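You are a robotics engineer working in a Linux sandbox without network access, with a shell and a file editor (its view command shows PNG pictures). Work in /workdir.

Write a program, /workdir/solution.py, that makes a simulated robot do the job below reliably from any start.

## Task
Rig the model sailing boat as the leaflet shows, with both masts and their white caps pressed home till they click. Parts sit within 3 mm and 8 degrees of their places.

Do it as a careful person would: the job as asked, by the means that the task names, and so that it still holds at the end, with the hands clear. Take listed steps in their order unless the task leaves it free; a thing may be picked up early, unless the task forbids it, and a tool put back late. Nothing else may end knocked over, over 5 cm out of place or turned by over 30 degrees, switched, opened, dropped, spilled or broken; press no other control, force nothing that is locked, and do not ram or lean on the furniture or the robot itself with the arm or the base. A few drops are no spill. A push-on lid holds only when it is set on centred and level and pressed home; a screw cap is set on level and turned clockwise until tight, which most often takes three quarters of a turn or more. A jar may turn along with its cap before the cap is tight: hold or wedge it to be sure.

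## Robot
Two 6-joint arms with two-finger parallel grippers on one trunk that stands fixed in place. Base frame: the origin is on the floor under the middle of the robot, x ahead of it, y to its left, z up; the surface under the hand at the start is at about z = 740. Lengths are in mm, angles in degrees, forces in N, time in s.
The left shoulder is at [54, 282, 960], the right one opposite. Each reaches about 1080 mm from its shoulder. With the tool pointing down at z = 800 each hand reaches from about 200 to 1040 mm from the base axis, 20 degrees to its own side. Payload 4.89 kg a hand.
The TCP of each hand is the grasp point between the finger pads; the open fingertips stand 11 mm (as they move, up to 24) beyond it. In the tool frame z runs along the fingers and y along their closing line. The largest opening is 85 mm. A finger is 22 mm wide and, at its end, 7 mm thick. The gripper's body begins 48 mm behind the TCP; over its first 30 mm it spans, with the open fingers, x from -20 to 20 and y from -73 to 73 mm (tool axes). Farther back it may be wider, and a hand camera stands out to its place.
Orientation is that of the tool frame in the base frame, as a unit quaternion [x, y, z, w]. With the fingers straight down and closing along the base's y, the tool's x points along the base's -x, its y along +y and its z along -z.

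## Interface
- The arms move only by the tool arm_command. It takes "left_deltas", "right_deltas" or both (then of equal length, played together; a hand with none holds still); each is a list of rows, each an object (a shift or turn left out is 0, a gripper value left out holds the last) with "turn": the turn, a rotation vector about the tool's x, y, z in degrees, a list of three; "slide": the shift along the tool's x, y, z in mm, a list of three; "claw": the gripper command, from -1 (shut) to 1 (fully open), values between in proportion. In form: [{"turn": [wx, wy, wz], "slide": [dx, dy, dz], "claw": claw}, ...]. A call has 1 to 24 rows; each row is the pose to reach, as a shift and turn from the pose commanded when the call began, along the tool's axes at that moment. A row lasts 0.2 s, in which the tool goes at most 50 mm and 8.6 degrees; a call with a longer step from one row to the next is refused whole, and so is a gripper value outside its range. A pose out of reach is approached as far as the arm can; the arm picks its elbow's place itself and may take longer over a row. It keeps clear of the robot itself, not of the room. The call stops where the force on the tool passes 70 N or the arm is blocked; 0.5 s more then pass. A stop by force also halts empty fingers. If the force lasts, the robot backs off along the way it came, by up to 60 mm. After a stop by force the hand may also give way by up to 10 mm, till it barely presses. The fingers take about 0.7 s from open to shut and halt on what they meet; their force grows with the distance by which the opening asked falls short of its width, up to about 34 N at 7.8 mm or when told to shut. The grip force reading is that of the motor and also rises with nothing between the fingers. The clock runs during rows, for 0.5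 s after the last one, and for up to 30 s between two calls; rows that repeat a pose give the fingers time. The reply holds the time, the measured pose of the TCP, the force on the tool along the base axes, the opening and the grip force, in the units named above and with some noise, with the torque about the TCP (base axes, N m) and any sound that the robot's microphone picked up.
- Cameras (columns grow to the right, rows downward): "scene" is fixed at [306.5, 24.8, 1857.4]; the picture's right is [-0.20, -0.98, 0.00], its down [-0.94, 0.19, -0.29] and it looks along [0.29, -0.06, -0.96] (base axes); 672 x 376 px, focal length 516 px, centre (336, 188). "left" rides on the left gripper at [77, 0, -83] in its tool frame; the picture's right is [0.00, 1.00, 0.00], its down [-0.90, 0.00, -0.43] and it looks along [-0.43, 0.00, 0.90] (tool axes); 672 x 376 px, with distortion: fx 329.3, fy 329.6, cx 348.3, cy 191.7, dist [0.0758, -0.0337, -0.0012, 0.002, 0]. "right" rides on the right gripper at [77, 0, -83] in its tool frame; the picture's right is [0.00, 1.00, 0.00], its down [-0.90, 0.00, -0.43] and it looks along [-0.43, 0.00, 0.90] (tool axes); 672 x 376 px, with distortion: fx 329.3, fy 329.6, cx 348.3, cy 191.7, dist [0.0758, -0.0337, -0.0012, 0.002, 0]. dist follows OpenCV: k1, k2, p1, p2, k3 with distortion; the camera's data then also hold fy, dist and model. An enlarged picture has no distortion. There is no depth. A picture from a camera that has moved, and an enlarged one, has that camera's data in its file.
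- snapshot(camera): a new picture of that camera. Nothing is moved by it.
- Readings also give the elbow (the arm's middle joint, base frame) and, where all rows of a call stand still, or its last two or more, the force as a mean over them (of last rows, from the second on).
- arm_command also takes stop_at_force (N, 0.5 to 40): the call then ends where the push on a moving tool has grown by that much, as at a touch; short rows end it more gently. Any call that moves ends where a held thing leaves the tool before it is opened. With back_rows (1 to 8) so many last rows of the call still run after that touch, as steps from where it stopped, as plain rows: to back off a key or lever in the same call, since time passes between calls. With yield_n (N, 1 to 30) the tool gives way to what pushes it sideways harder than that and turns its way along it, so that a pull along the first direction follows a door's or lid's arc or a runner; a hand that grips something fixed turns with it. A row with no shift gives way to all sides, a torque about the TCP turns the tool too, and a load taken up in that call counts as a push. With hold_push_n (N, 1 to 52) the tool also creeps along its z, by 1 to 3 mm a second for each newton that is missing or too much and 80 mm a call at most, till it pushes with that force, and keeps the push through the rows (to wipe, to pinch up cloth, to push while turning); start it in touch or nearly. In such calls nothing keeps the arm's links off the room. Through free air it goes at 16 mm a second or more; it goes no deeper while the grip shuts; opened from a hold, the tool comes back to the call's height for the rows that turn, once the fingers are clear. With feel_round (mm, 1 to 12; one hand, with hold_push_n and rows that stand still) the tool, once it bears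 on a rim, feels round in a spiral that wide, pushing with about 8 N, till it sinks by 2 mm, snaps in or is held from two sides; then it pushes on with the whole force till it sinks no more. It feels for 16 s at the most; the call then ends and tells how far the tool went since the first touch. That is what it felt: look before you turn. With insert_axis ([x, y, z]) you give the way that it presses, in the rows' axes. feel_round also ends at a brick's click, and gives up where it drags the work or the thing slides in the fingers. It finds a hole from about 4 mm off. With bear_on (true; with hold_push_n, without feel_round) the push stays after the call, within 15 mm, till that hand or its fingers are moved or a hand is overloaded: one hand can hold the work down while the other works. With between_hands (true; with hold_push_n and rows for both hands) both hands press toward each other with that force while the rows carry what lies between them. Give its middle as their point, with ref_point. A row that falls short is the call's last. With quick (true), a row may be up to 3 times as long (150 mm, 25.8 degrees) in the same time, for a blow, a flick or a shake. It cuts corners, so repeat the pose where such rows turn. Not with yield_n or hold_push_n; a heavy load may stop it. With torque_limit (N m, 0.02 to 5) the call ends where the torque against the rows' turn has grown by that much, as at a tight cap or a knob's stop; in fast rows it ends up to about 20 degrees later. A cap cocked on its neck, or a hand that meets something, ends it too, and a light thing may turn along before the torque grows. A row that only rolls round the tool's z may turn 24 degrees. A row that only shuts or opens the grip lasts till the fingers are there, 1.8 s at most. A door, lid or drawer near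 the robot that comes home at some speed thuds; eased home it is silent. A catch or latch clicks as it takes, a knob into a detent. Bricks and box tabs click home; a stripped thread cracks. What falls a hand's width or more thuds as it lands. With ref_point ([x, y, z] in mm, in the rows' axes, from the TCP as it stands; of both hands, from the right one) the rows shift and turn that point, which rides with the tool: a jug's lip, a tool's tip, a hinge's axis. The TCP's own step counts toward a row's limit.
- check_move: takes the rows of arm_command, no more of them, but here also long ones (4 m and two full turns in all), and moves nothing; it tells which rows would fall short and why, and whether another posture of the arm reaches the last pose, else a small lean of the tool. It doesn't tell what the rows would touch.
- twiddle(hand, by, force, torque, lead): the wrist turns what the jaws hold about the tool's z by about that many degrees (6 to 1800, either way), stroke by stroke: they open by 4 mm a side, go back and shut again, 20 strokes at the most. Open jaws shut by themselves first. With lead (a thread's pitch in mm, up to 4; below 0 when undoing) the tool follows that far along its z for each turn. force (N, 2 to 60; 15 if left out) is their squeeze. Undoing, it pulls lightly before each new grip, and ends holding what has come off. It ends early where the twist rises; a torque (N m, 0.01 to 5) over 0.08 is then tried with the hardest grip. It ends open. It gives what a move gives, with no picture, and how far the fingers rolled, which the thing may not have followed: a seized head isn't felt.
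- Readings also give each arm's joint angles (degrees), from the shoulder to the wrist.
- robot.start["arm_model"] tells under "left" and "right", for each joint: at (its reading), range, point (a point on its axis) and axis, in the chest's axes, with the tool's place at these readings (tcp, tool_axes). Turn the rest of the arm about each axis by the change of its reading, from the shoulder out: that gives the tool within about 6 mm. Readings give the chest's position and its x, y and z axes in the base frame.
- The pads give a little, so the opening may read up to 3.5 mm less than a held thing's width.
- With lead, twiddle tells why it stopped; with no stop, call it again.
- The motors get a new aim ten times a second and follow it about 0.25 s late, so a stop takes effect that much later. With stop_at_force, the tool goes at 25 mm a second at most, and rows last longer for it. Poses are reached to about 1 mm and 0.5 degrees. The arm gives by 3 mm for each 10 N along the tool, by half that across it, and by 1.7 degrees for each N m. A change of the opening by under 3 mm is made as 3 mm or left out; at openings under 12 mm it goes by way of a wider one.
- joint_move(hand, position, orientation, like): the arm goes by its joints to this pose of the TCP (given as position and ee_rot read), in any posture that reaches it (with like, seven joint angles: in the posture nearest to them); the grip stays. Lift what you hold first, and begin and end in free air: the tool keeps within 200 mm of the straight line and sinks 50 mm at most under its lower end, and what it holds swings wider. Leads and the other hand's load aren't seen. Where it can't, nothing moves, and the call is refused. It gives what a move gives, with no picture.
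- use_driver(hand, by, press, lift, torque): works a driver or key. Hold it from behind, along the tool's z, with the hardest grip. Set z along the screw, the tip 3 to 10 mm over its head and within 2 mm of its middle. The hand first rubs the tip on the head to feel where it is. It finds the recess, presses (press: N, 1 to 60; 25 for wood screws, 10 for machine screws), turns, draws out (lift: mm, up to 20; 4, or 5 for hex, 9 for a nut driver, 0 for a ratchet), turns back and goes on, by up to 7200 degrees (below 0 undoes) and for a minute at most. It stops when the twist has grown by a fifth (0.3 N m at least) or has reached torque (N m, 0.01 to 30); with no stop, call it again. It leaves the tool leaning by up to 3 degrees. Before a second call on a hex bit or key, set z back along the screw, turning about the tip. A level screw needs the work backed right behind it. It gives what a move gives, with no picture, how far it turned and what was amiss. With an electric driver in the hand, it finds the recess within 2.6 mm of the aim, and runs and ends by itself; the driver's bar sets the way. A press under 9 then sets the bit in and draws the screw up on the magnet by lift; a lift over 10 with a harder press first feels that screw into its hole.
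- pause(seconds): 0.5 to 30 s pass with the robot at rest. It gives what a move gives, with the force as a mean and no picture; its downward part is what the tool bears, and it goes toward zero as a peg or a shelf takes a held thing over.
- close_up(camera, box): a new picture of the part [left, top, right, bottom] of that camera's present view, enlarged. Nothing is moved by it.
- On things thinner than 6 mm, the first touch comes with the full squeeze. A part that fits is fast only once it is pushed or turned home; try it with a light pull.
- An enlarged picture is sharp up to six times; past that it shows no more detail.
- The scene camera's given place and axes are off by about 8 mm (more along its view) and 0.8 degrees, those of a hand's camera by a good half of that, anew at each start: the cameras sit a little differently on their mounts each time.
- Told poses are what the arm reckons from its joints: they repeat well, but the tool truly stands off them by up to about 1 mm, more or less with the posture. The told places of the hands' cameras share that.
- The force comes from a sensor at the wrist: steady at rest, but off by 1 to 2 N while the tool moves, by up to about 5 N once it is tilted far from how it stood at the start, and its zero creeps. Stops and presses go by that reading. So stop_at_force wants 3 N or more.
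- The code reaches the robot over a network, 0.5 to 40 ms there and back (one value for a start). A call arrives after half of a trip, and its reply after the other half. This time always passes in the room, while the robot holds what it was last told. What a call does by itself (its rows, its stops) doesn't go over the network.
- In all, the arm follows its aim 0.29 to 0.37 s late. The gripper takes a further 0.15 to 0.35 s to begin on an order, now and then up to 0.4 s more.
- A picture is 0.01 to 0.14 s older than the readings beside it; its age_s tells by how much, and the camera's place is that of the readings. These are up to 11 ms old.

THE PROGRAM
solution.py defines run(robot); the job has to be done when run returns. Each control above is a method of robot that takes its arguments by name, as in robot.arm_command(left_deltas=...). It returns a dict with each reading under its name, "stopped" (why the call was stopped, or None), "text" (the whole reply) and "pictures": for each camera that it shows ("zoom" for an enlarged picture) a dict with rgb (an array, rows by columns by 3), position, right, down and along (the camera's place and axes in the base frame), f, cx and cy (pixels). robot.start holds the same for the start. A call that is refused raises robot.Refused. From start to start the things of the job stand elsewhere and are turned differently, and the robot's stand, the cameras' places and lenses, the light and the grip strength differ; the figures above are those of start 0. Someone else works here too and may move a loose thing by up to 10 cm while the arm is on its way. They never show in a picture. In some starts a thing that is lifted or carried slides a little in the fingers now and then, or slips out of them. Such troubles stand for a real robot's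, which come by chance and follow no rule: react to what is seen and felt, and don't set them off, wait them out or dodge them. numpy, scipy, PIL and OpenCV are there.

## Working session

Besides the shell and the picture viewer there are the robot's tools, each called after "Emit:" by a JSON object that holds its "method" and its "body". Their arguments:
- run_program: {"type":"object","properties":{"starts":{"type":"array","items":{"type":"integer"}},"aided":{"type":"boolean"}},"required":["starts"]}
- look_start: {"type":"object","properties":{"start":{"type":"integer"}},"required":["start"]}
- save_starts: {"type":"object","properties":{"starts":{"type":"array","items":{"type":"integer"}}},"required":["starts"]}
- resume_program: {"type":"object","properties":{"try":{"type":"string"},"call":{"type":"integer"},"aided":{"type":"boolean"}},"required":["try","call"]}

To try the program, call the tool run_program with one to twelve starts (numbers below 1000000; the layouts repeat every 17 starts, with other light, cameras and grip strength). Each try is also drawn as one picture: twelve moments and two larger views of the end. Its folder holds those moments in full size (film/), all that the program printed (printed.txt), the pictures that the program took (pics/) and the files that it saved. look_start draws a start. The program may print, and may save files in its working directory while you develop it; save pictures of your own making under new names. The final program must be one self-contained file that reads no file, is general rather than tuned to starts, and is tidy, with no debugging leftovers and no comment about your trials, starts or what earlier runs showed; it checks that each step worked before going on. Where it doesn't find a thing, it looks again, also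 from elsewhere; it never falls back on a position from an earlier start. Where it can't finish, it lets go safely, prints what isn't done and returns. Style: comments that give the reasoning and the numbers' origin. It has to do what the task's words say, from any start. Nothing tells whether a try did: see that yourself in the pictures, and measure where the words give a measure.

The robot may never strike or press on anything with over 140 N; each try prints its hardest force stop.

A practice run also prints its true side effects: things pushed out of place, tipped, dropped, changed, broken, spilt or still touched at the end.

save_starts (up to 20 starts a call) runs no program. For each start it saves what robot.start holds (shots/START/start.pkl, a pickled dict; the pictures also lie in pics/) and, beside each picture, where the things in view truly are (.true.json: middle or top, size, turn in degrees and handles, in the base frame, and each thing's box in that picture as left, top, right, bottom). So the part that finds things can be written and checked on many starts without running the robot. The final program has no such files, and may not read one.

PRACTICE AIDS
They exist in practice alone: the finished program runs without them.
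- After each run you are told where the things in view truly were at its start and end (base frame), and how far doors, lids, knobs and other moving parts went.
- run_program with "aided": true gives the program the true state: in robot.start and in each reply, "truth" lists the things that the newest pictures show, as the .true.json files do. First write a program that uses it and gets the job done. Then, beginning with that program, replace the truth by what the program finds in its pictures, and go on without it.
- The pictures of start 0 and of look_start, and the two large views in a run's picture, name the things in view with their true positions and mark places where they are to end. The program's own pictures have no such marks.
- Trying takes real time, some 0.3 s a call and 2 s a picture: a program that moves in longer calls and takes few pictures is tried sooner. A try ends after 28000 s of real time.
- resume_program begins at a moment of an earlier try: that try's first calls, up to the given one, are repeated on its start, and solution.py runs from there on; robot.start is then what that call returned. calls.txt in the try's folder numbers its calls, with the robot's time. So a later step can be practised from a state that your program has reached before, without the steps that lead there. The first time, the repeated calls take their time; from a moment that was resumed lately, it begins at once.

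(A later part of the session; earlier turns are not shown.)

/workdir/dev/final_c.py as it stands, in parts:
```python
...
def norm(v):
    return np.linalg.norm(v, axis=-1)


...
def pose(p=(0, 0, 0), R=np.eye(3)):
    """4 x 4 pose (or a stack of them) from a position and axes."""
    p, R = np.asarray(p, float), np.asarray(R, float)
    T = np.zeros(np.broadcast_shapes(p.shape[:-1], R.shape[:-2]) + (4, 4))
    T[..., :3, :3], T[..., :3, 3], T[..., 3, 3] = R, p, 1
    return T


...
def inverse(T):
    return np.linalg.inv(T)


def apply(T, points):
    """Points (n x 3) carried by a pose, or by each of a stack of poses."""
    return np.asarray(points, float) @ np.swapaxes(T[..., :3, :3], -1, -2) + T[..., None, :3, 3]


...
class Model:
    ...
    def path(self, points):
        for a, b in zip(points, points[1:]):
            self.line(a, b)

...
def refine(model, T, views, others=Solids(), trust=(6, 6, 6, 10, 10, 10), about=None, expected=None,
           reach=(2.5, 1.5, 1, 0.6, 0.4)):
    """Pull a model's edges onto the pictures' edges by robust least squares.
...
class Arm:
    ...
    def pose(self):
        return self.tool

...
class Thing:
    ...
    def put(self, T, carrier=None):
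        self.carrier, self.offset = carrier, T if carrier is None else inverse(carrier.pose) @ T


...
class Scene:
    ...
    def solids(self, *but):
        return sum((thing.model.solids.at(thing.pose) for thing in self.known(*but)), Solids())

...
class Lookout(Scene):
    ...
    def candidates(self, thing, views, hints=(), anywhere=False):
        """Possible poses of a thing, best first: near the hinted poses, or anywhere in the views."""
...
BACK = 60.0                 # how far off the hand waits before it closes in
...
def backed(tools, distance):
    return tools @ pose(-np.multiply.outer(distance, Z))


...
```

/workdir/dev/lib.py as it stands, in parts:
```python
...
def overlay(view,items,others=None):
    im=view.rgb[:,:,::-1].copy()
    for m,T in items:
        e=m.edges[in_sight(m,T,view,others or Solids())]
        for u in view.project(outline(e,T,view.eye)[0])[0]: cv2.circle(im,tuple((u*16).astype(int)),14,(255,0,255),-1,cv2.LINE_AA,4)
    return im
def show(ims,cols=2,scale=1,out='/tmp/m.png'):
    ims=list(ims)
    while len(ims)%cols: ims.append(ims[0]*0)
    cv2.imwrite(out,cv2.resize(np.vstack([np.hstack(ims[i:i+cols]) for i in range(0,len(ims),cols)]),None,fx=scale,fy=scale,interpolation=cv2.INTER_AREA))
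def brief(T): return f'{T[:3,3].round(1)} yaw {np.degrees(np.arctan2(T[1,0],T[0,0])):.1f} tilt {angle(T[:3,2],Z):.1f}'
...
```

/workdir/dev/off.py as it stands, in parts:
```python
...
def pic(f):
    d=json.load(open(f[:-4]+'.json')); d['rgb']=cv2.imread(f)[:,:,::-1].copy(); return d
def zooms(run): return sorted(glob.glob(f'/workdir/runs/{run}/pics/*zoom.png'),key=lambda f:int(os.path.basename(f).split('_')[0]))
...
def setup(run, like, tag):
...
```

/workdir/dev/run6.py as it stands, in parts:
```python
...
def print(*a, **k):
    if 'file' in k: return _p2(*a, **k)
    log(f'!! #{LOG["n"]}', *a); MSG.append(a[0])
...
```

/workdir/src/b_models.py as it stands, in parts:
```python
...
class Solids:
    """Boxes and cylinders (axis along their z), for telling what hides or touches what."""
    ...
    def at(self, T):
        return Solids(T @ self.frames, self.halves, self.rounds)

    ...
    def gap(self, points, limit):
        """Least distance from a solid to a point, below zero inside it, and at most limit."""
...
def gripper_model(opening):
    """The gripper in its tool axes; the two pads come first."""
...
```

View /tmp/m.png

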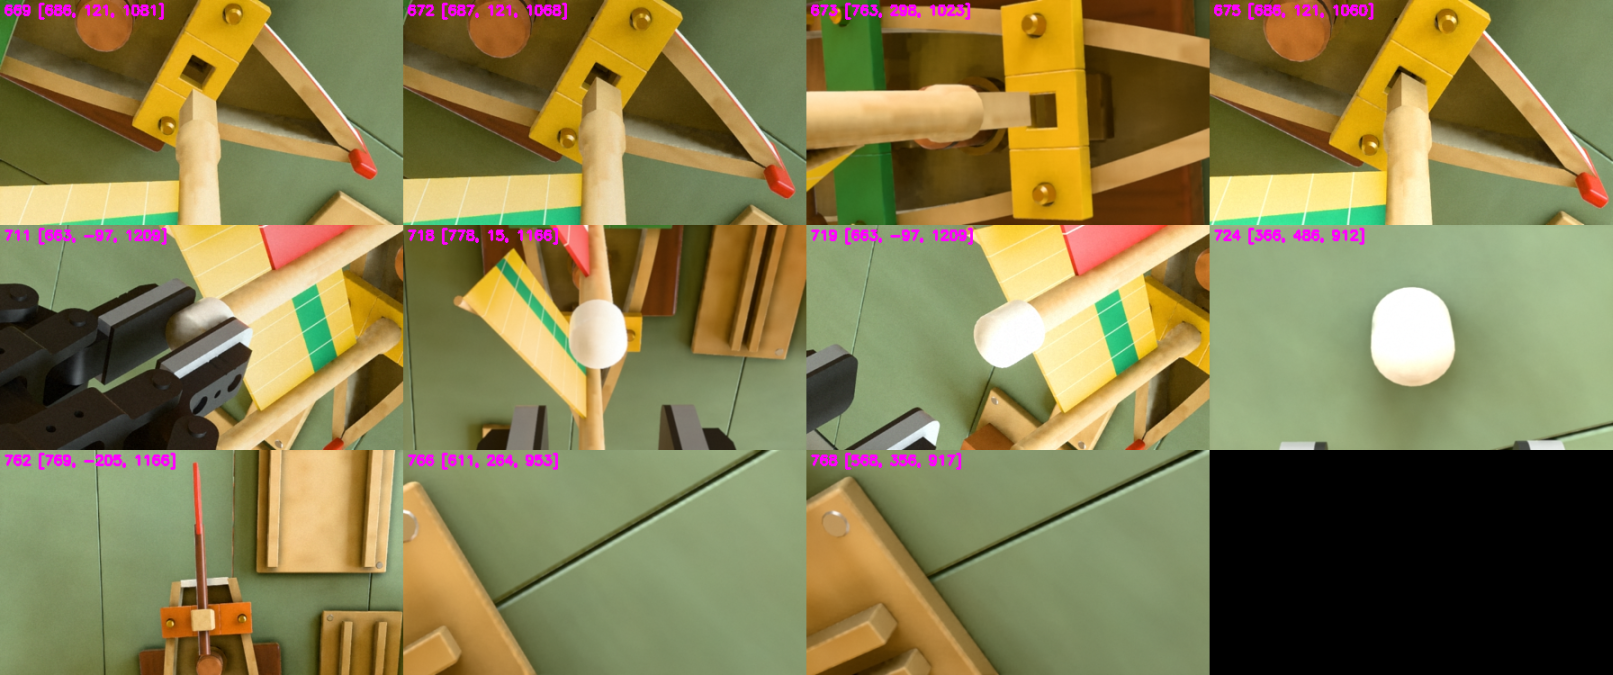

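```bash
cd /workdir/dev; cat > t1.py <<'EOF'
from off import *
fs=zooms('049_start130'); n=lambda f:int(os.path.basename(f).split('_')[0])
ims=[]
want=[f for f in fs if int(sys.argv[1])<=n(f)<=int(sys.argv[2])][::int(sys.argv[3])]
for f in want:
    d=pic(f); im=cv2.resize(d['rgb'][:,:,::-1],(268,150)).copy(); cv2.putText(im,f"{n(f)} {np.round(d['position']).astype(int).tolist()}",(4,14),0,.42,(255,0,255),1); ims.append(im)
show(ims,6,1)
EOF
python3 t1.py 724 860 1; cat ../runs/049_start130/pics/724_zoom.json | head -c 900
```

```text
{"position": [365.6, 485.7, 912.3], "right": [0.2701, 0.9628, 0.0041], "down": [0.8686, -0.2455, 0.4303], "along": [0.4154, -0.1126, -0.9026], "f": 1364.3, "cx": 315.1, "cy": 164.7, "age_s": 0.08}
```

View /tmp/m.png

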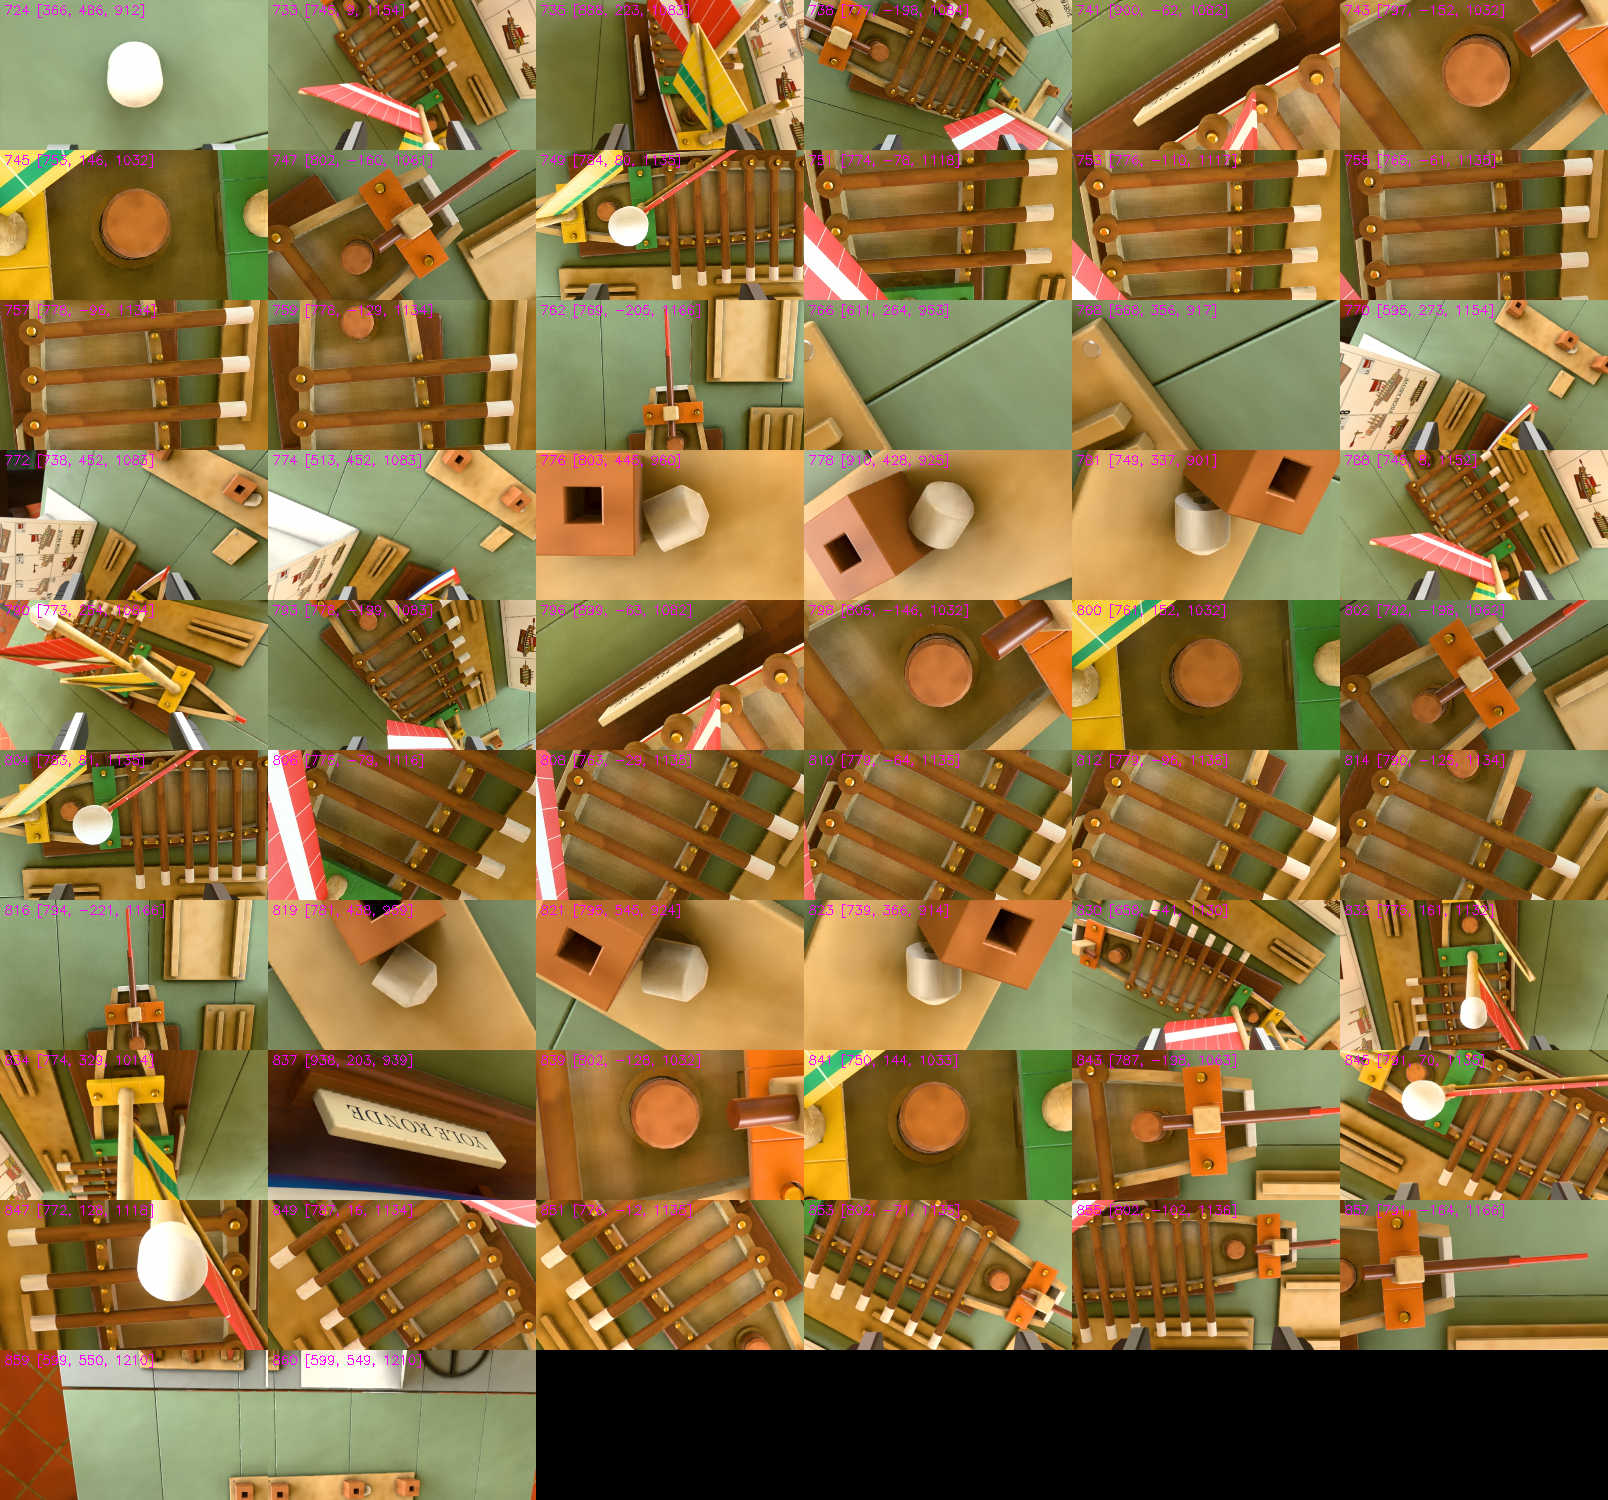

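```bash
cd /workdir/dev; cat > t2.py <<'EOF'
from off import *
j,view,survey,starts=setup('049_start130','034s79',"mainsail's cap")
fs=zooms('049_start130'); n=lambda f:int(os.path.basename(f).split('_')[0]); idx={n(f):k for k,f in enumerate(fs)}
V=[view(idx[k],'left') for k in (776,778,781)]
print(brief(j.fixtures.pose))
cap=j.parts[-1]
F=refine(j.fixtures.model,j.fixtures.pose,survey(0)[:10],Solids(),(3,3,1,.2,.2,1)); print(F.support,brief(F.pose)); j.fixtures.put(F.pose)
cap.put(pose((815,400,757)))
c=j.candidates(cap,V[:2],[cap.pose]); print([(round(x.support,2),brief(x.pose)) for x in c[:4]])
cap.put(c[0].pose)
print('cap in fixtures',brief(inverse(j.fixtures.pose)@cap.pose), (inverse(j.fixtures.pose)@cap.pose)[:3,2])
show([overlay(v,[(cap.model,cap.pose),(j.fixtures.model,j.fixtures.pose)]) for v in V+[view(idx[823],'left')]],2,1)
pickle.dump((j.fixtures.pose,cap.pose),open('/tmp/cap130.pkl','wb'))
sk=apply(j.fixtures.pose,j.fixtures.model.skin)
for k,f in enumerate(fs):
    if n(f)>775:
        v=view(k,'left'); T=v.arm.tool; tool=backed(T,-BACK)
        if norm(tool[:3,3]-cap.middle)<35:
            print(n(f),(tool[:3,3]-cap.middle).round(1),'z',tool[:3,2].round(2),'y',tool[:3,1].round(2),'gap',[round(gripper_model(o).solids.at(tool).gap(sk,20),1) for o in (28,23,18)], 'cap',round(gripper_model(28).solids.at(tool).gap(apply(cap.pose,cap.model.skin),20),1))
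EOF
time python3 t2.py; sed -n 252,280p ../src/b_models.py
```

```text
# The fixtures' axes: origin on the table under the middle of the tray, x toward the leaflet.
# Tray, pole rack and mast holder are screwed down, and the leaflet's easel stands behind them.
MAST_SOCKETS = ((5, -410), (-135, -410))
OAR_SOCKET = (-245, -410)
SOCKET_TOP, RAIL_TOP, PLATE_TOP = 40.0, 18.0, 8.0
BOARD_REST = (0, -140)
SHEET_X = 77.0                          # the leaflet's lower edge
TABLE_X, TABLE_Y = (-560, 300), (-588, 620)


def fixtures_model():
    m = Model(6)
    for x, y, length, width in ((0, 0, 80, 410), (-45, 345, 130, 200), (-123, -400, 294, 70), (-194, -325, 40, 60)):
        m.box((x, y, 3.8), (length, width, 7.6), edges="upper")
        m.paint("wood", patch(x + steps(-0.4 * length, 0.4 * length, 45), y + steps(-0.4 * width, 0.4 * width, 45), [8]))
    m.spacing = 3
    for x, y, length, width in ((17, 120, 8, 150), (-17, 120, 8, 150), (-95, 345, 8, 192), (0, 345, 8, 192),
                                (7, -140, 6.4, 108), (-7, -140, 6.4, 108)):
        m.box((x, y, 13), (length, width, 10), edges="upper")
    for x, y in MAST_SOCKETS + (OAR_SOCKET,):
        m.socket((x, y, SOCKET_TOP), 32, (30, 30), (11, 11))
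    m.paint("table", np.vstack([patch([-62], steps(-190, 200, 40), [0]), patch((-135, 45), steps(260, 440, 45), [0]),
                                patch(steps(-100, 20, 40), (225, 470), [0]), patch(steps(-250, 0, 50), [-465], [0]),
                                patch(steps(-140, 20, 40), (-335, -240), [0])]))
    return m

Traceback (most recent call last):
  File "/workdir/dev/t2.py", line 2, in <module>
    j,view,survey,starts=setup('049_start130','034s79',"mainsail's cap")
                         ~~~~~^^^^^^^^^^^^^^^^^^^^^^^^^^^^^^^^^^^^^^^^^^
  File "/workdir/dev/off.py", line 15, in setup
    for s,k in(('right',20),('left',25)): calibrate(arms[s],j.hull.model,j.hull.pose,[view(k+i,s) for i in range(5)])
                                          ~~~~~~~~~^^^^^^^^^^^^^^^^^^^^^^^^^^^^^^^^^^^^^^^^^^^^^^^^^^^^^^^^^^^^^^^^^^
  File "/workdir/src/c_vision.py", line 361, in calibrate
    raise Trouble(f"the {arm.side} camera could not be calibrated")
lib.Trouble: the right camera could not be calibrated

real	0m7.759s
user	0m7.709s
sys	0m0.221s
```

View /tmp/m.png

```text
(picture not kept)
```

```bash
cd /workdir/dev; sed -i "s/j,view,survey,starts=setup('049_start130','034s79',\"mainsail's cap\")/j,view,survey,starts=setup('049_start130','034s79','stock')/" t2.py; sed -i "s/^cap=j.parts\[-1\]/cap=j.parts[-1]\nfor p in j.parts: p.offset=None/" t2.py; time python3 t2.py; cat /workdir/src/f_looking.py | sed -n 60,215p
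```

```text
[634.2  24.5 739.6] yaw 179.9 tilt 0.2
0.6164508539340744 [633.   24.6 740. ] yaw 179.9 tilt 0.2
[(np.float64(0.14), '[819.4 399.6 750. ] yaw -47.7 tilt 27.2'), (np.float64(0.1), '[809.1 407.7 752.8] yaw -83.0 tilt 54.3')]
cap in fixtures [-185.7 -375.3   10.8] yaw 132.3 tilt 27.4 [ 0.41 -0.21  0.89]
781 [-13.1  22.2  16.8] z [-0.12  0.39 -0.91] y [-0.4   0.83  0.4 ] gap [np.float64(-0.9), np.float64(-0.3), np.float64(0.6)] cap -3.4
941 [-14.6  25.8  18.2] z [-0.06  0.22 -0.97] y [-0.4   0.89  0.22] gap [np.float64(-1.2), np.float64(-0.5), np.float64(0.5)] cap -3.3
1016 [-15.1  25.3  18.2] z [-0.04  0.22 -0.97] y [-0.4   0.89  0.22] gap [np.float64(-1.5), np.float64(-0.8), np.float64(0.1)] cap -3.4
1131 [-15.1  24.9  18.4] z [-0.05  0.22 -0.97] y [-0.4   0.89  0.22] gap [np.float64(-1.5), np.float64(-1.2), np.float64(0.0)] cap -3.4
1252 [-13.9  22.5  17.9] z [-0.12  0.39 -0.91] y [-0.39  0.82  0.41] gap [np.float64(-1.5), np.float64(-1.2), np.float64(0.1)] cap -3.4
1295 [-15.6  24.7  18.1] z [-0.02  0.24 -0.97] y [-0.4   0.89  0.23] gap [np.float64(-1.5), np.float64(-0.9), np.float64(-0.1)] cap -3.4
1370 [-13.9  23.4  17.4] z [-0.1   0.35 -0.93] y [-0.4   0.84  0.36] gap [np.float64(-1.2), np.float64(-1.0), np.float64(0.0)] cap -3.5
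1532 [-14.5  23.7  17.8] z [-0.1   0.34 -0.93] y [-0.39  0.85  0.35] gap [np.float64(-1.4), np.float64(-1.3), np.float64(-0.5)] cap -3.4
1607 [-14.   23.6  17.8] z [-0.12  0.34 -0.93] y [-0.38  0.85  0.36] gap [np.float64(-1.1), np.float64(-0.9), np.float64(-0.4)] cap -3.4
                        + abs(arm.posture(tools)[1] - arm.posture(arm.tool)[1]) / 12 + RANDOM.uniform(0, 4, len(tools)))
                for way in unlike:
                    cost += 2 * np.maximum(apart - angle(ways, way), 0)
                for face in faces:
                    cost += 2 * np.maximum(25 - abs(angle(ways, face) - 90), 0)
                options += [(c, arm, tool) for c, tool in zip(cost, tools)]
        busy = [arm for arm in self.arms if self.load(arm)]
        solids = sum((arm.body for arm in busy), self.solids(*but))
        skin, best = np.vstack([self.skin(), avoid] + [arm.skin(arm.tool, arm.opening) for arm in busy]), (np.inf,)
        for cost, arm, tool in sorted(options, key=lambda option: option[0])[:600]:
            if cost > best[0]:
                break
            cost += 110 * solids.hide(points, (tool @ CAMERA)[:3, 3]).mean()
            if cost < best[0] and self.clearance(arm, tool[None], 85, skin) > 28:
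                best = cost, arm, tool
        if len(best) == 1:
            raise Trouble("no viewpoint")
        self.give_way(best[1])
        self.travel(*best[1:], 60)
        return best[1]

    def look(self, points, but=(), unlike=(), margin=14.0):
        return self.shoot(self.take_post(points, but, unlike, margin), points, margin)

    def survey(self):
        """Picture the whole table from 470 mm above it, in overlapping strips and from alternate sides."""
        views = []
        for arm in self.arms:
            if self.load(arm):
                continue
            self.give_way(arm)
            for x, y in ((600, 550), (780, 420), (600, 290), (760, 160), (600, 30)):
                eye, aim = np.array([x, arm.sign * y, TABLE + 470]), np.array([x / 2 + 360, arm.sign * y, TABLE])
                self.travel(arm, sighting(aim, unit(eye - aim), -arm.sign * 90.0, norm(eye - aim), 15), 85)
                views += [self.zoom(arm, box) for box in ((0, 30, 356, 229), (316, 30, 672, 229))]
        return views

    def candidates(self, thing, views, hints=(), anywhere=False):
        """Possible poses of a thing, best first: near the hinted poses, or anywhere in the views."""
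        model, riders = thing.model, [part for part in self.parts if part.carrier is thing]
        solids = self.solids(thing, *riders).grown(2)      # so that their edges aren't taken for its own
        masks = masks_for(views, self.skin(*[t for t in self.known() if t is not self.fixtures]),
                          self.skin(self.fixtures, thing, *riders))
        poses = []
        for hint in hints:
            poses += list(search(model, jittered(model, hint, 8, 8), masks, 3.5, 16))
        if anywhere:
            seeds = guesses(model, masks, 20000, lambda places: self.on_table(places, 12))  # the leaflet shows every colour
            middles, lowest = apply(seeds, model.middle[None])[:, 0], apply(seeds, model.marks)[..., 2].min(1)
            gaps = cKDTree(self.skin(thing, *riders)).query(middles, distance_upper_bound=model.radius + 5)[0]
            # Leave out guesses that are off the table, inside something or up in the air.
            seeds = seeds[self.on_table(middles) & (gaps > 0.7 * np.ptp(model.skin, axis=0).min() / 2)
                          & ((lowest < TABLE + 3) | np.isfinite(gaps))]
            poses += list(search(model, seeds, masks, 3 + model.radius / 20, 60)) if len(seeds) else []
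        sheet = self.easel.model.solids[:1].grown(-15 * Y).at(self.easel.pose @ pose(3 * X))    # as far off as it may be
        # What has dropped may lie where it knocked a keg or a cap away.
        light = [part for part in self.parts if part.carrier is None and part.model.radius < SMALL and part.model is not model]
        around = self.solids(thing, self.easel, self.neighbour, *riders, *light) + sheet
        fits = [refine(model, T, views, solids) for T in poses + list(hints)]
        fits += [polish(model, hint, views, solids, (1.5, 1.5, 1, 1.5, 1.5, 2), tries=4) for hint in hints]
        fits = [next((option for option in self.settled(thing, fit, views, solids) if self.plausible(thing, option.pose, around)), None)
                for fit in fits]
        # A white or brown thing in the shade may lose its colour; a big one is never all in the shade.
        fits = [fit for fit in filter(None, fits)
                if model.radius < SMALL or thing.near_seat(fit.pose) or tinted(model, fit.pose, views, solids)]
        if not fits:
            return []
        poses = np.array([fit.pose for fit in fits])
        merits = np.array([fit.support for fit in fits]) + 0.3 * rate(model, poses, masks, 1.2)
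        merits -= [0 if thing.held else 0.02 * max(self.leeway(thing, T, around) - 1.5, 0) for T in poses]
        for hint in hints:                                      # things mostly stay where and as they were
            near = norm(apply(poses, model.middle[None]) - apply(hint, model.middle[None]))[:, 0] < 4
            merits += near * (0.1 + 0.05 * (angle(poses[:, :3, 2], hint[:3, 2]) < 5))
        return [fits[i] for i in distinct(model, poses, merits, 6, 6)]

    def settled(self, part, fit, views, solids):
        """Most things rest level, on the table or a fixture: such poses near a fit that the pictures allow, then the fit."""
        model = part.model
        ups = np.vstack([model.ups, -model.ups]) @ fit.pose[:3, :3].T
        up, middle = ups[ups[:, 2].argmax()], apply(fit.pose, [model.middle])[0]
        if angle(up, Z) < 16 and fit.support > SURE - 0.2:
            top = middle + up * ((apply(fit.pose, model.marks) - middle) @ up).max()    # which the pictures show best
            level = pose(top, turn(swing(up, Z))) @ shifted(fit.pose, -top)
            way = middle - views[0].eye if len(views) == 1 else -Z          # one picture tells depth poorly
            rises = [TABLE + floor - apply(level, model.marks)[:, 2].min() for floor in part.floors]
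            options = [refine(model, shifted(level, way * rise / min(way[2], -0.5 * norm(way))), views, solids, (3, 3, 0.15, 0.1, 0.1, 4))
                       for rise in rises if abs(rise) < 11.5 and not part.near_seat(level)]
            options.sort(key=lambda option: -option.support)
            options.append(refine(model, level, views, solids, (2, 2, 2, 0.1, 0.1, 4)))
            yield from (option for option in options if option.support > fit.support - 0.05)
        yield fit

    def leeway(self, thing, T, solids):
        """A part's least gap to the solids and the table; below zero where it would be inside them."""
        if thing.near_seat(T):
            return 0.0      # the models have no holes for pins and pegs
        skin = apply(T, np.vstack([thing.model.skin[::3], thing.model.solids.frames[:, :3, 3]]))
        return min(solids.gap(skin, 10), skin[:, 2].min() - TABLE)

    def plausible(self, thing, T, solids):
        """A part can't be inside another or in the table, and doesn't hang in the air."""
        if thing.held:
            hand = gripper_model(round(thing.grip.width)).solids.at(thing.carrier.tool)
            return -2 < hand.gap(apply(T, thing.model.skin), 5) < 2.5
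        return -3 < self.leeway(thing, T, solids) < 6 and self.on_table(apply(T, [thing.model.middle]))[0]

    def agree(self, views, things, place):
        """Correct the poses of the hull and of what sits on it by the first view, and the other views by them.

        The arms' errors differ by a millimetre or two from view to view; this takes them out round the
        given place.  Tells for each thing whether it is where it was thought to be, or out of sight.
        """
        there = []
        for thing in things:
            play = HULL_PLAY if thing is self.hull else (2, 2, 0.3, 0.7, 0.7, 3) if thing.clicks else (0.6, 0.6, 0.05, 0.03, 0.03, 0.7)
            for view in views:
                trust = np.array(play if view is views[0] else (1.5, 1.5, 1.5, 0.1, 0.1, 0.1))
                fit = refine(thing.model, thing.pose, [view], self.solids(thing), trust, pose(place))
                if fit.support < SURE + 0.08 and fit.seen >= 60:
                    wider = polish(thing.model, thing.pose, [view], self.solids(thing), trust * (2, 2, 1, 1, 1, 1), pose(place), tries=25)
                    fit = wider if wider.support > fit.support + 0.04 else fit
                if view is views[0]:
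                    there.append(fit.support > SURE - 0.1 or fit.seen < 60)
                    if fit.support > SURE - 0.1:
                        thing.put(fit.pose, thing.carrier)
                elif fit.support > SURE - 0.1:
                    view.told = thing.pose @ inverse(fit.pose) @ view.told
        return there

    def confirm(self, thing, T):
        """Look closely from two sides at where a part should be; note its pose if it is there or near by."""
        for _ in range(3):
            views, marks = [], apply(T, thing.model.marks)
            for _ in range(2):
                views.append(self.look(marks, [thing], [unit(view.eye - marks.mean(0)) for view in views]))
            if thing.ready and norm(marks.mean(0) - thing.seat()[:3, 3]) < 120:
                self.agree(views, thing.bases(), thing.seat()[:3, 3])
            hints = [T] + [rest for rest in self.rests(thing) if norm(rest[:3, 3] - T[:3, 3]) < 50][:1]
            fits = self.candidates(thing, views, hints)
            if not fits or fits[0].support < SURE + 0.15 or thing.model.radius < SMALL:
                fits = self.candidates(thing, views, hints, anywhere=True)
            # A fit counts only where the pictures were aimed at it, and so show all of it.
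            aimed = [fit for fit in fits[:2] if norm(apply(fit.pose, thing.model.marks).mean(0) - marks.mean(0)) < 12]
            if aimed and aimed[0].support > SURE and (aimed[0] is fits[0] or thing.model.radius < SMALL):
                T = aimed[0].pose if thing.model.lettering is None else self.right_way_up(thing, aimed[0].pose, views)
                if T is not None:
                    thing.note(T)
                return T is not None
            if not fits or fits[0].support < SURE - 0.1 or aimed and aimed[0] is fits[0]:
                break
            T = fits[0].pose
        return False

    def right_way_up(self, part, T, views):
        """Of a pose and its upside-down twin, the one that the lettering bears out, or else the upright one.

real	0m14.485s
user	0m14.079s
sys	0m0.450s
```

```bash
cd /workdir/dev; cat > t3.py <<'EOF'
from off import *
run=sys.argv[1]
fs=zooms(run); n=lambda f:int(os.path.basename(f).split('_')[0])
L=[l.split() for l in open(f'/workdir/runs/{run}/calls.txt')]
k=0; out=[]
for c,t,_,what,*r in L:
    tag=what[0]
    if what=='close_up': tag=f'[{n(fs[k])}]'; k+=1
    if what=='pause': tag=f'P{c}@{t}'
    if int(sys.argv[2])<=int(c)<=int(sys.argv[3]): out.append(tag)
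print(' '.join(out))
EOF
python3 t3.py 049_start130 660 960; python3 t1.py 857 945 1
```

```text
a a a a a a [718] [719] a a a [724] a a a a a P677@1506.0 P678@1507.0 a [733] a [735] a a [738] a a [741] a [743] a [745] a [747] a [749] a [751] a [753] a [755] a [757] a [759] a [762] a a a [766] a [768] a [770] a [772] a [774] a [776] a [778] a a [781] a a P730@1614.7 a P732@1619.8 a [788] a [790] a a [793] a [796] a [798] a [800] a [802] a [804] a [806] a [808] a [810] a [812] a [814] a [816] a a [819] a [821] a [823] a a P771@1708.5 a P773@1713.6 a [830] a [832] a [834] a [837] a [839] a [841] a [843] a [845] a [847] a [849] a [851] a [853] a [855] a [857] a [859] [860] a [862] [863] a [865] [866] a [868] [869] a [871] [872] a a [875] [876] a [878] [879] a [881] [882] a [884] [885] a [887] [888] a a a [892] a [894] a [896] a a P843@1826.5 a P845@1831.4 a [904] a [906] a a a [910] a [912] a [914] a [916] a [918] a [920] a [922] a [924] a [926] a [928] a [930] a [932] a a a a [937] a [939] a [941] a a P887@1919.1 a P889@1924.2 a [949] a [951] a a [954] a [956] a [958] a [960] a [962] a [964] a [966] a [968] a [970] a [972] a [974] a [976] a a [979] [980] a [982] [983] a [985] [986] a [988] [989] a [991] [992] a a [995] [996] a [998] [999] a [1001] [1002] a [1004] [1005] a [1007] [1008] a a [1011] a [1013] a [1016] a a P960@2050.2
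```

View /tmp/m.png

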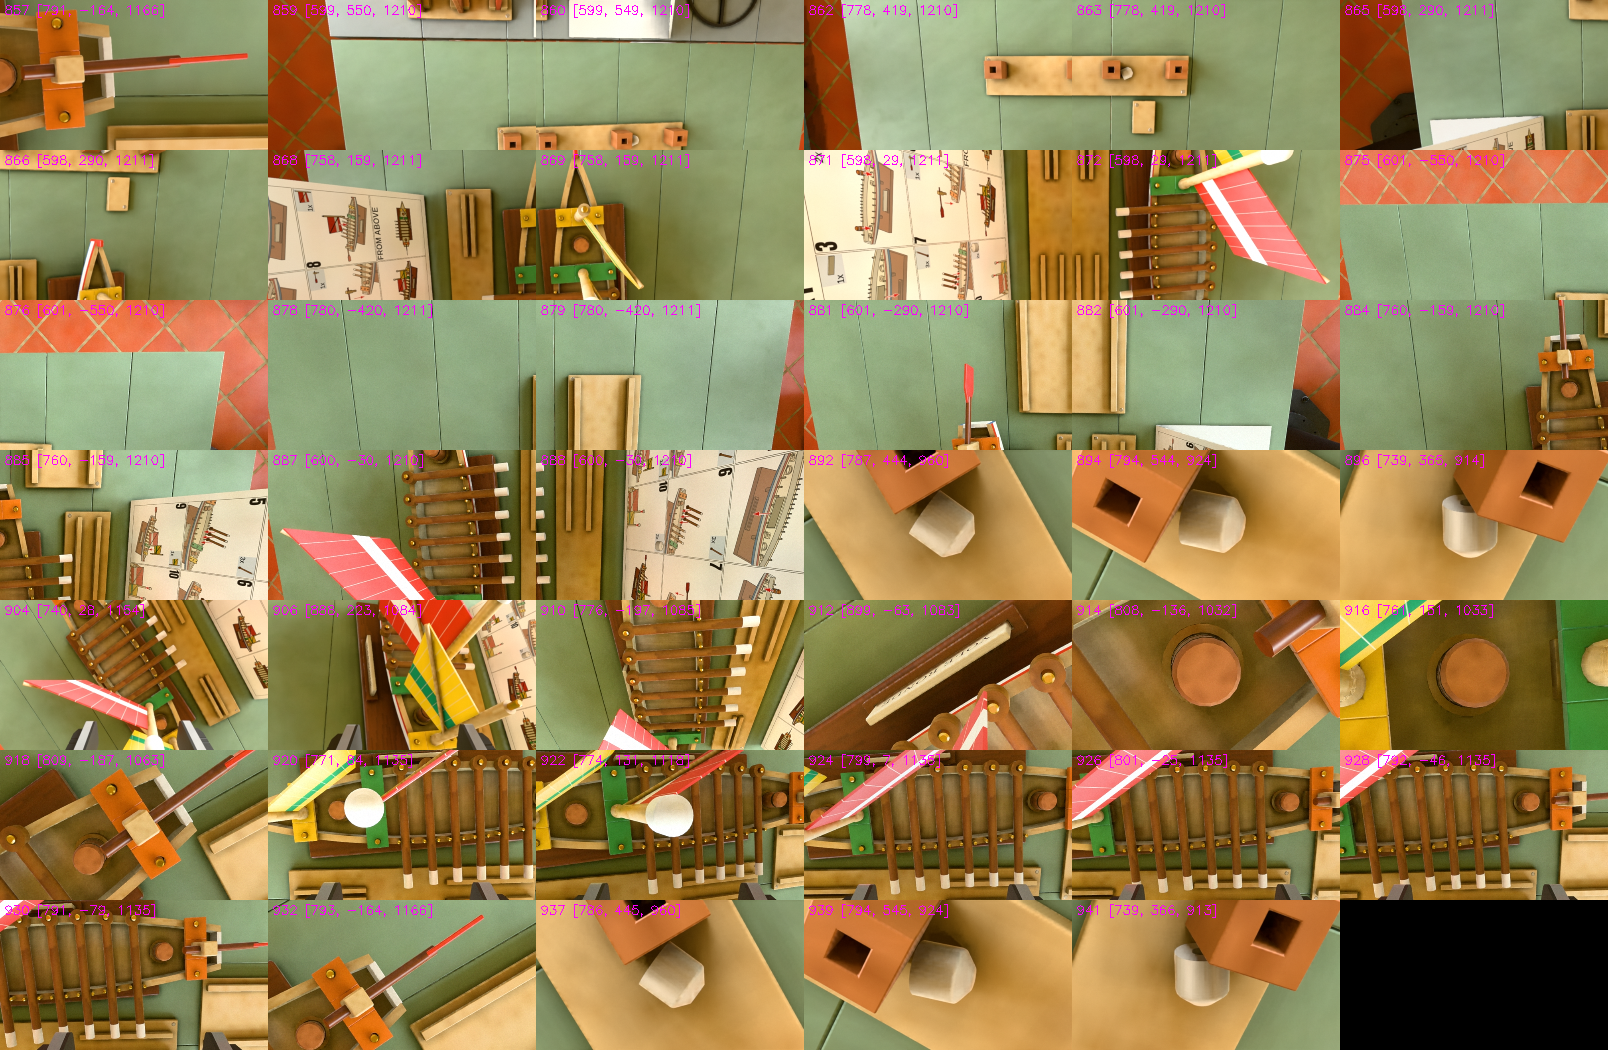

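```bash
cd /workdir/dev; python3 t3.py 049_start130 76 262; sed -n '204,222p' ../runs/049_start130/calls.txt | tr '\n' ';'; python3 t1.py 186 262 1
```

```text
[94] a [97] a [99] a a [103] a a a a a P89@232.4 P90@233.5 a [113] a [116] a [118] a [120] a [123] a [125] a [127] a [130] a [132] a [134] a [136] a [138] a [141] a [143] a [146] a a P123@309.0 a P125@313.9 a [153] a [156] a [158] a [160] a [162] a [165] a [167] a a [170] a a a a a a [178] a a a a a [185] a [187] a [189] a a a a a a [197] a [199] a a [203] a a [206] a a a a a [213] a a a [217] [218] a [220] [221] a [223] [224] a a a a [229] [230] a a a a [236] a a a a P207@534.6 P208@535.6 a a [246] a a [249] a [251] P217@584.0 P218@585.1 a a [257] a [259] a [261] a [264] a a a a a a [271] a [273] a [276] a a a a a a [283] a a a [287] [288] a [290] [291] a [293] [294] a a [298] [299] a a
204 527.4 s arm_command;205 529.1 s arm_command;206 531.8 s arm_command;207 534.6 s pause;208 535.6 s pause;209 539.4 s arm_command;210 543.5 s arm_command;211 543.6 s close_up;212 548.7 s arm_command;213 549.6 s arm_command;214 549.6 s close_up;215 553.0 s arm_command;216 553.0 s close_up;217 584.0 s pause;218 585.1 s pause;219 586.2 s arm_command;220 588.3 s arm_command;221 588.3 s close_up;222 591.1 s arm_command;
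```

View /tmp/m.png

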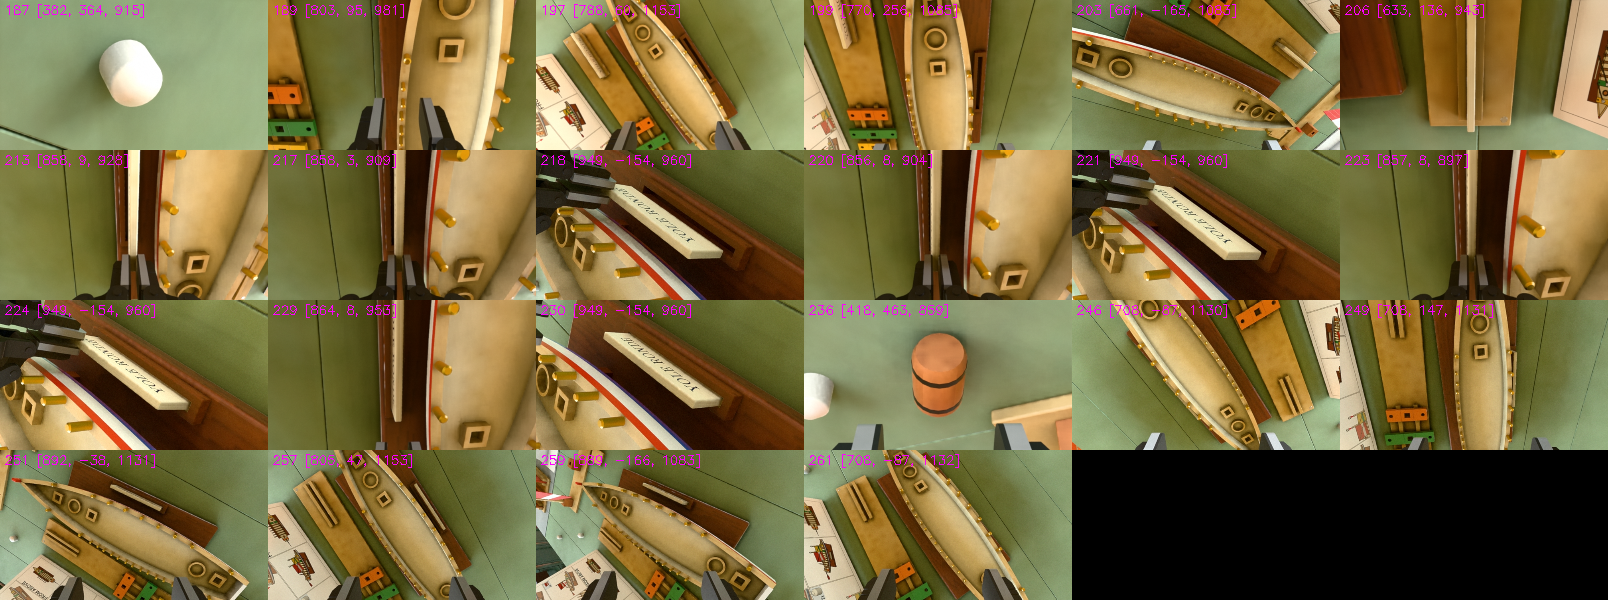

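```bash
cd /workdir/dev; sed -i "s/cap.put(pose((815,400,757)))/cap.put(pose((793,431,750)))/; s/c=j.candidates(cap,V\[:2\],\[cap.pose\])/c=j.candidates(cap,V[:2],[cap.pose],anywhere=True)/" t2.py; cat >> t2.py <<'EOF'
pickle.dump({s:(view(0,s).arm.camera_error,view(0,s).arm.gains) for s in ('left','right')},open('/tmp/cal130.pkl','wb'))
EOF
time python3 t2.py
```

```text
[634.2  24.5 739.6] yaw 179.9 tilt 0.2
0.6164508539340744 [633.   24.6 740. ] yaw 179.9 tilt 0.2
[(np.float64(0.91), '[787.7 425.8 756.4] yaw 113.1 tilt 86.4'), (np.float64(0.91), '[787.7 425.8 756.4] yaw -66.3 tilt 86.4'), (np.float64(0.91), '[787.7 425.8 756.4] yaw 100.6 tilt 86.3'), (np.float64(0.84), '[787.7 425.8 757.1] yaw -159.8 tilt 90.0')]
cap in fixtures [-154.  -401.4   17.1] yaw -66.9 tilt 86.2 [-0.91 -0.41  0.07]
781 [ 6.5 -5.8 17.9] z [-0.12  0.39 -0.91] y [-0.4   0.83  0.4 ] gap [np.float64(-0.9), np.float64(-0.3), np.float64(0.6)] cap 4.7
823 [ 4.1 -2.  20.2] z [-0.07  0.21 -0.97] y [-0.4   0.89  0.22] gap [np.float64(-1.8), np.float64(-1.5), np.float64(-0.3)] cap 3.9
896 [ 4.  -2.5 19.8] z [-0.06  0.22 -0.97] y [-0.4   0.89  0.22] gap [np.float64(-1.9), np.float64(-1.5), np.float64(-0.4)] cap 4.3
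941 [ 5.  -2.3 19.4] z [-0.06  0.22 -0.97] y [-0.4   0.89  0.22] gap [np.float64(-1.2), np.float64(-0.5), np.float64(0.5)] cap 4.7
1016 [ 4.5 -2.8 19.3] z [-0.04  0.22 -0.97] y [-0.4   0.89  0.22] gap [np.float64(-1.5), np.float64(-0.8), np.float64(0.1)] cap 5.0
1056 [ 5.2 -2.  19.6] z [-0.05  0.23 -0.97] y [-0.41  0.88  0.23] gap [np.float64(-1.4), np.float64(-0.5), np.float64(0.2)] cap 4.4
1131 [ 4.5 -3.2 19.5] z [-0.05  0.22 -0.97] y [-0.4   0.89  0.22] gap [np.float64(-1.5), np.float64(-1.2), np.float64(0.0)] cap 4.7
1176 [ 3.4  1.4 20.1] z [ 0.02  0.05 -1.  ] y [-0.4   0.91  0.04] gap [np.float64(-1.5), np.float64(-1.1), np.float64(-0.1)] cap 4.3
1252 [ 5.7 -5.6 19. ] z [-0.12  0.39 -0.91] y [-0.39  0.82  0.41] gap [np.float64(-1.5), np.float64(-1.2), np.float64(0.1)] cap 4.1
1295 [ 4.  -3.4 19.2] z [-0.02  0.24 -0.97] y [-0.4   0.89  0.23] gap [np.float64(-1.5), np.float64(-0.9), np.float64(-0.1)] cap 4.7
1370 [ 5.7 -4.7 18.6] z [-0.1   0.35 -0.93] y [-0.4   0.84  0.36] gap [np.float64(-1.2), np.float64(-1.0), np.float64(0.0)] cap 4.5
1412 [ 4.4 -0.4 19.1] z [ 0.01  0.11 -0.99] y [-0.41  0.91  0.09] gap [np.float64(-1.2), np.float64(-0.5), np.float64(0.4)] cap 4.6
1487 [ 2.7  0.8 20.3] z [ 0.04  0.07 -1.  ] y [-0.42  0.91  0.05] gap [np.float64(-2.3), np.float64(-1.8), np.float64(-0.8)] cap 4.3
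1532 [ 5.1 -4.3 18.9] z [-0.1   0.34 -0.93] y [-0.39  0.85  0.35] gap [np.float64(-1.4), np.float64(-1.3), np.float64(-0.5)] cap 3.9
1607 [ 5.6 -4.4 18.9] z [-0.12  0.34 -0.93] y [-0.38  0.85  0.36] gap [np.float64(-1.1), np.float64(-0.9), np.float64(-0.4)] cap 3.9
real	0m14.553s
user	0m15.264s
sys	0m0.230s
```

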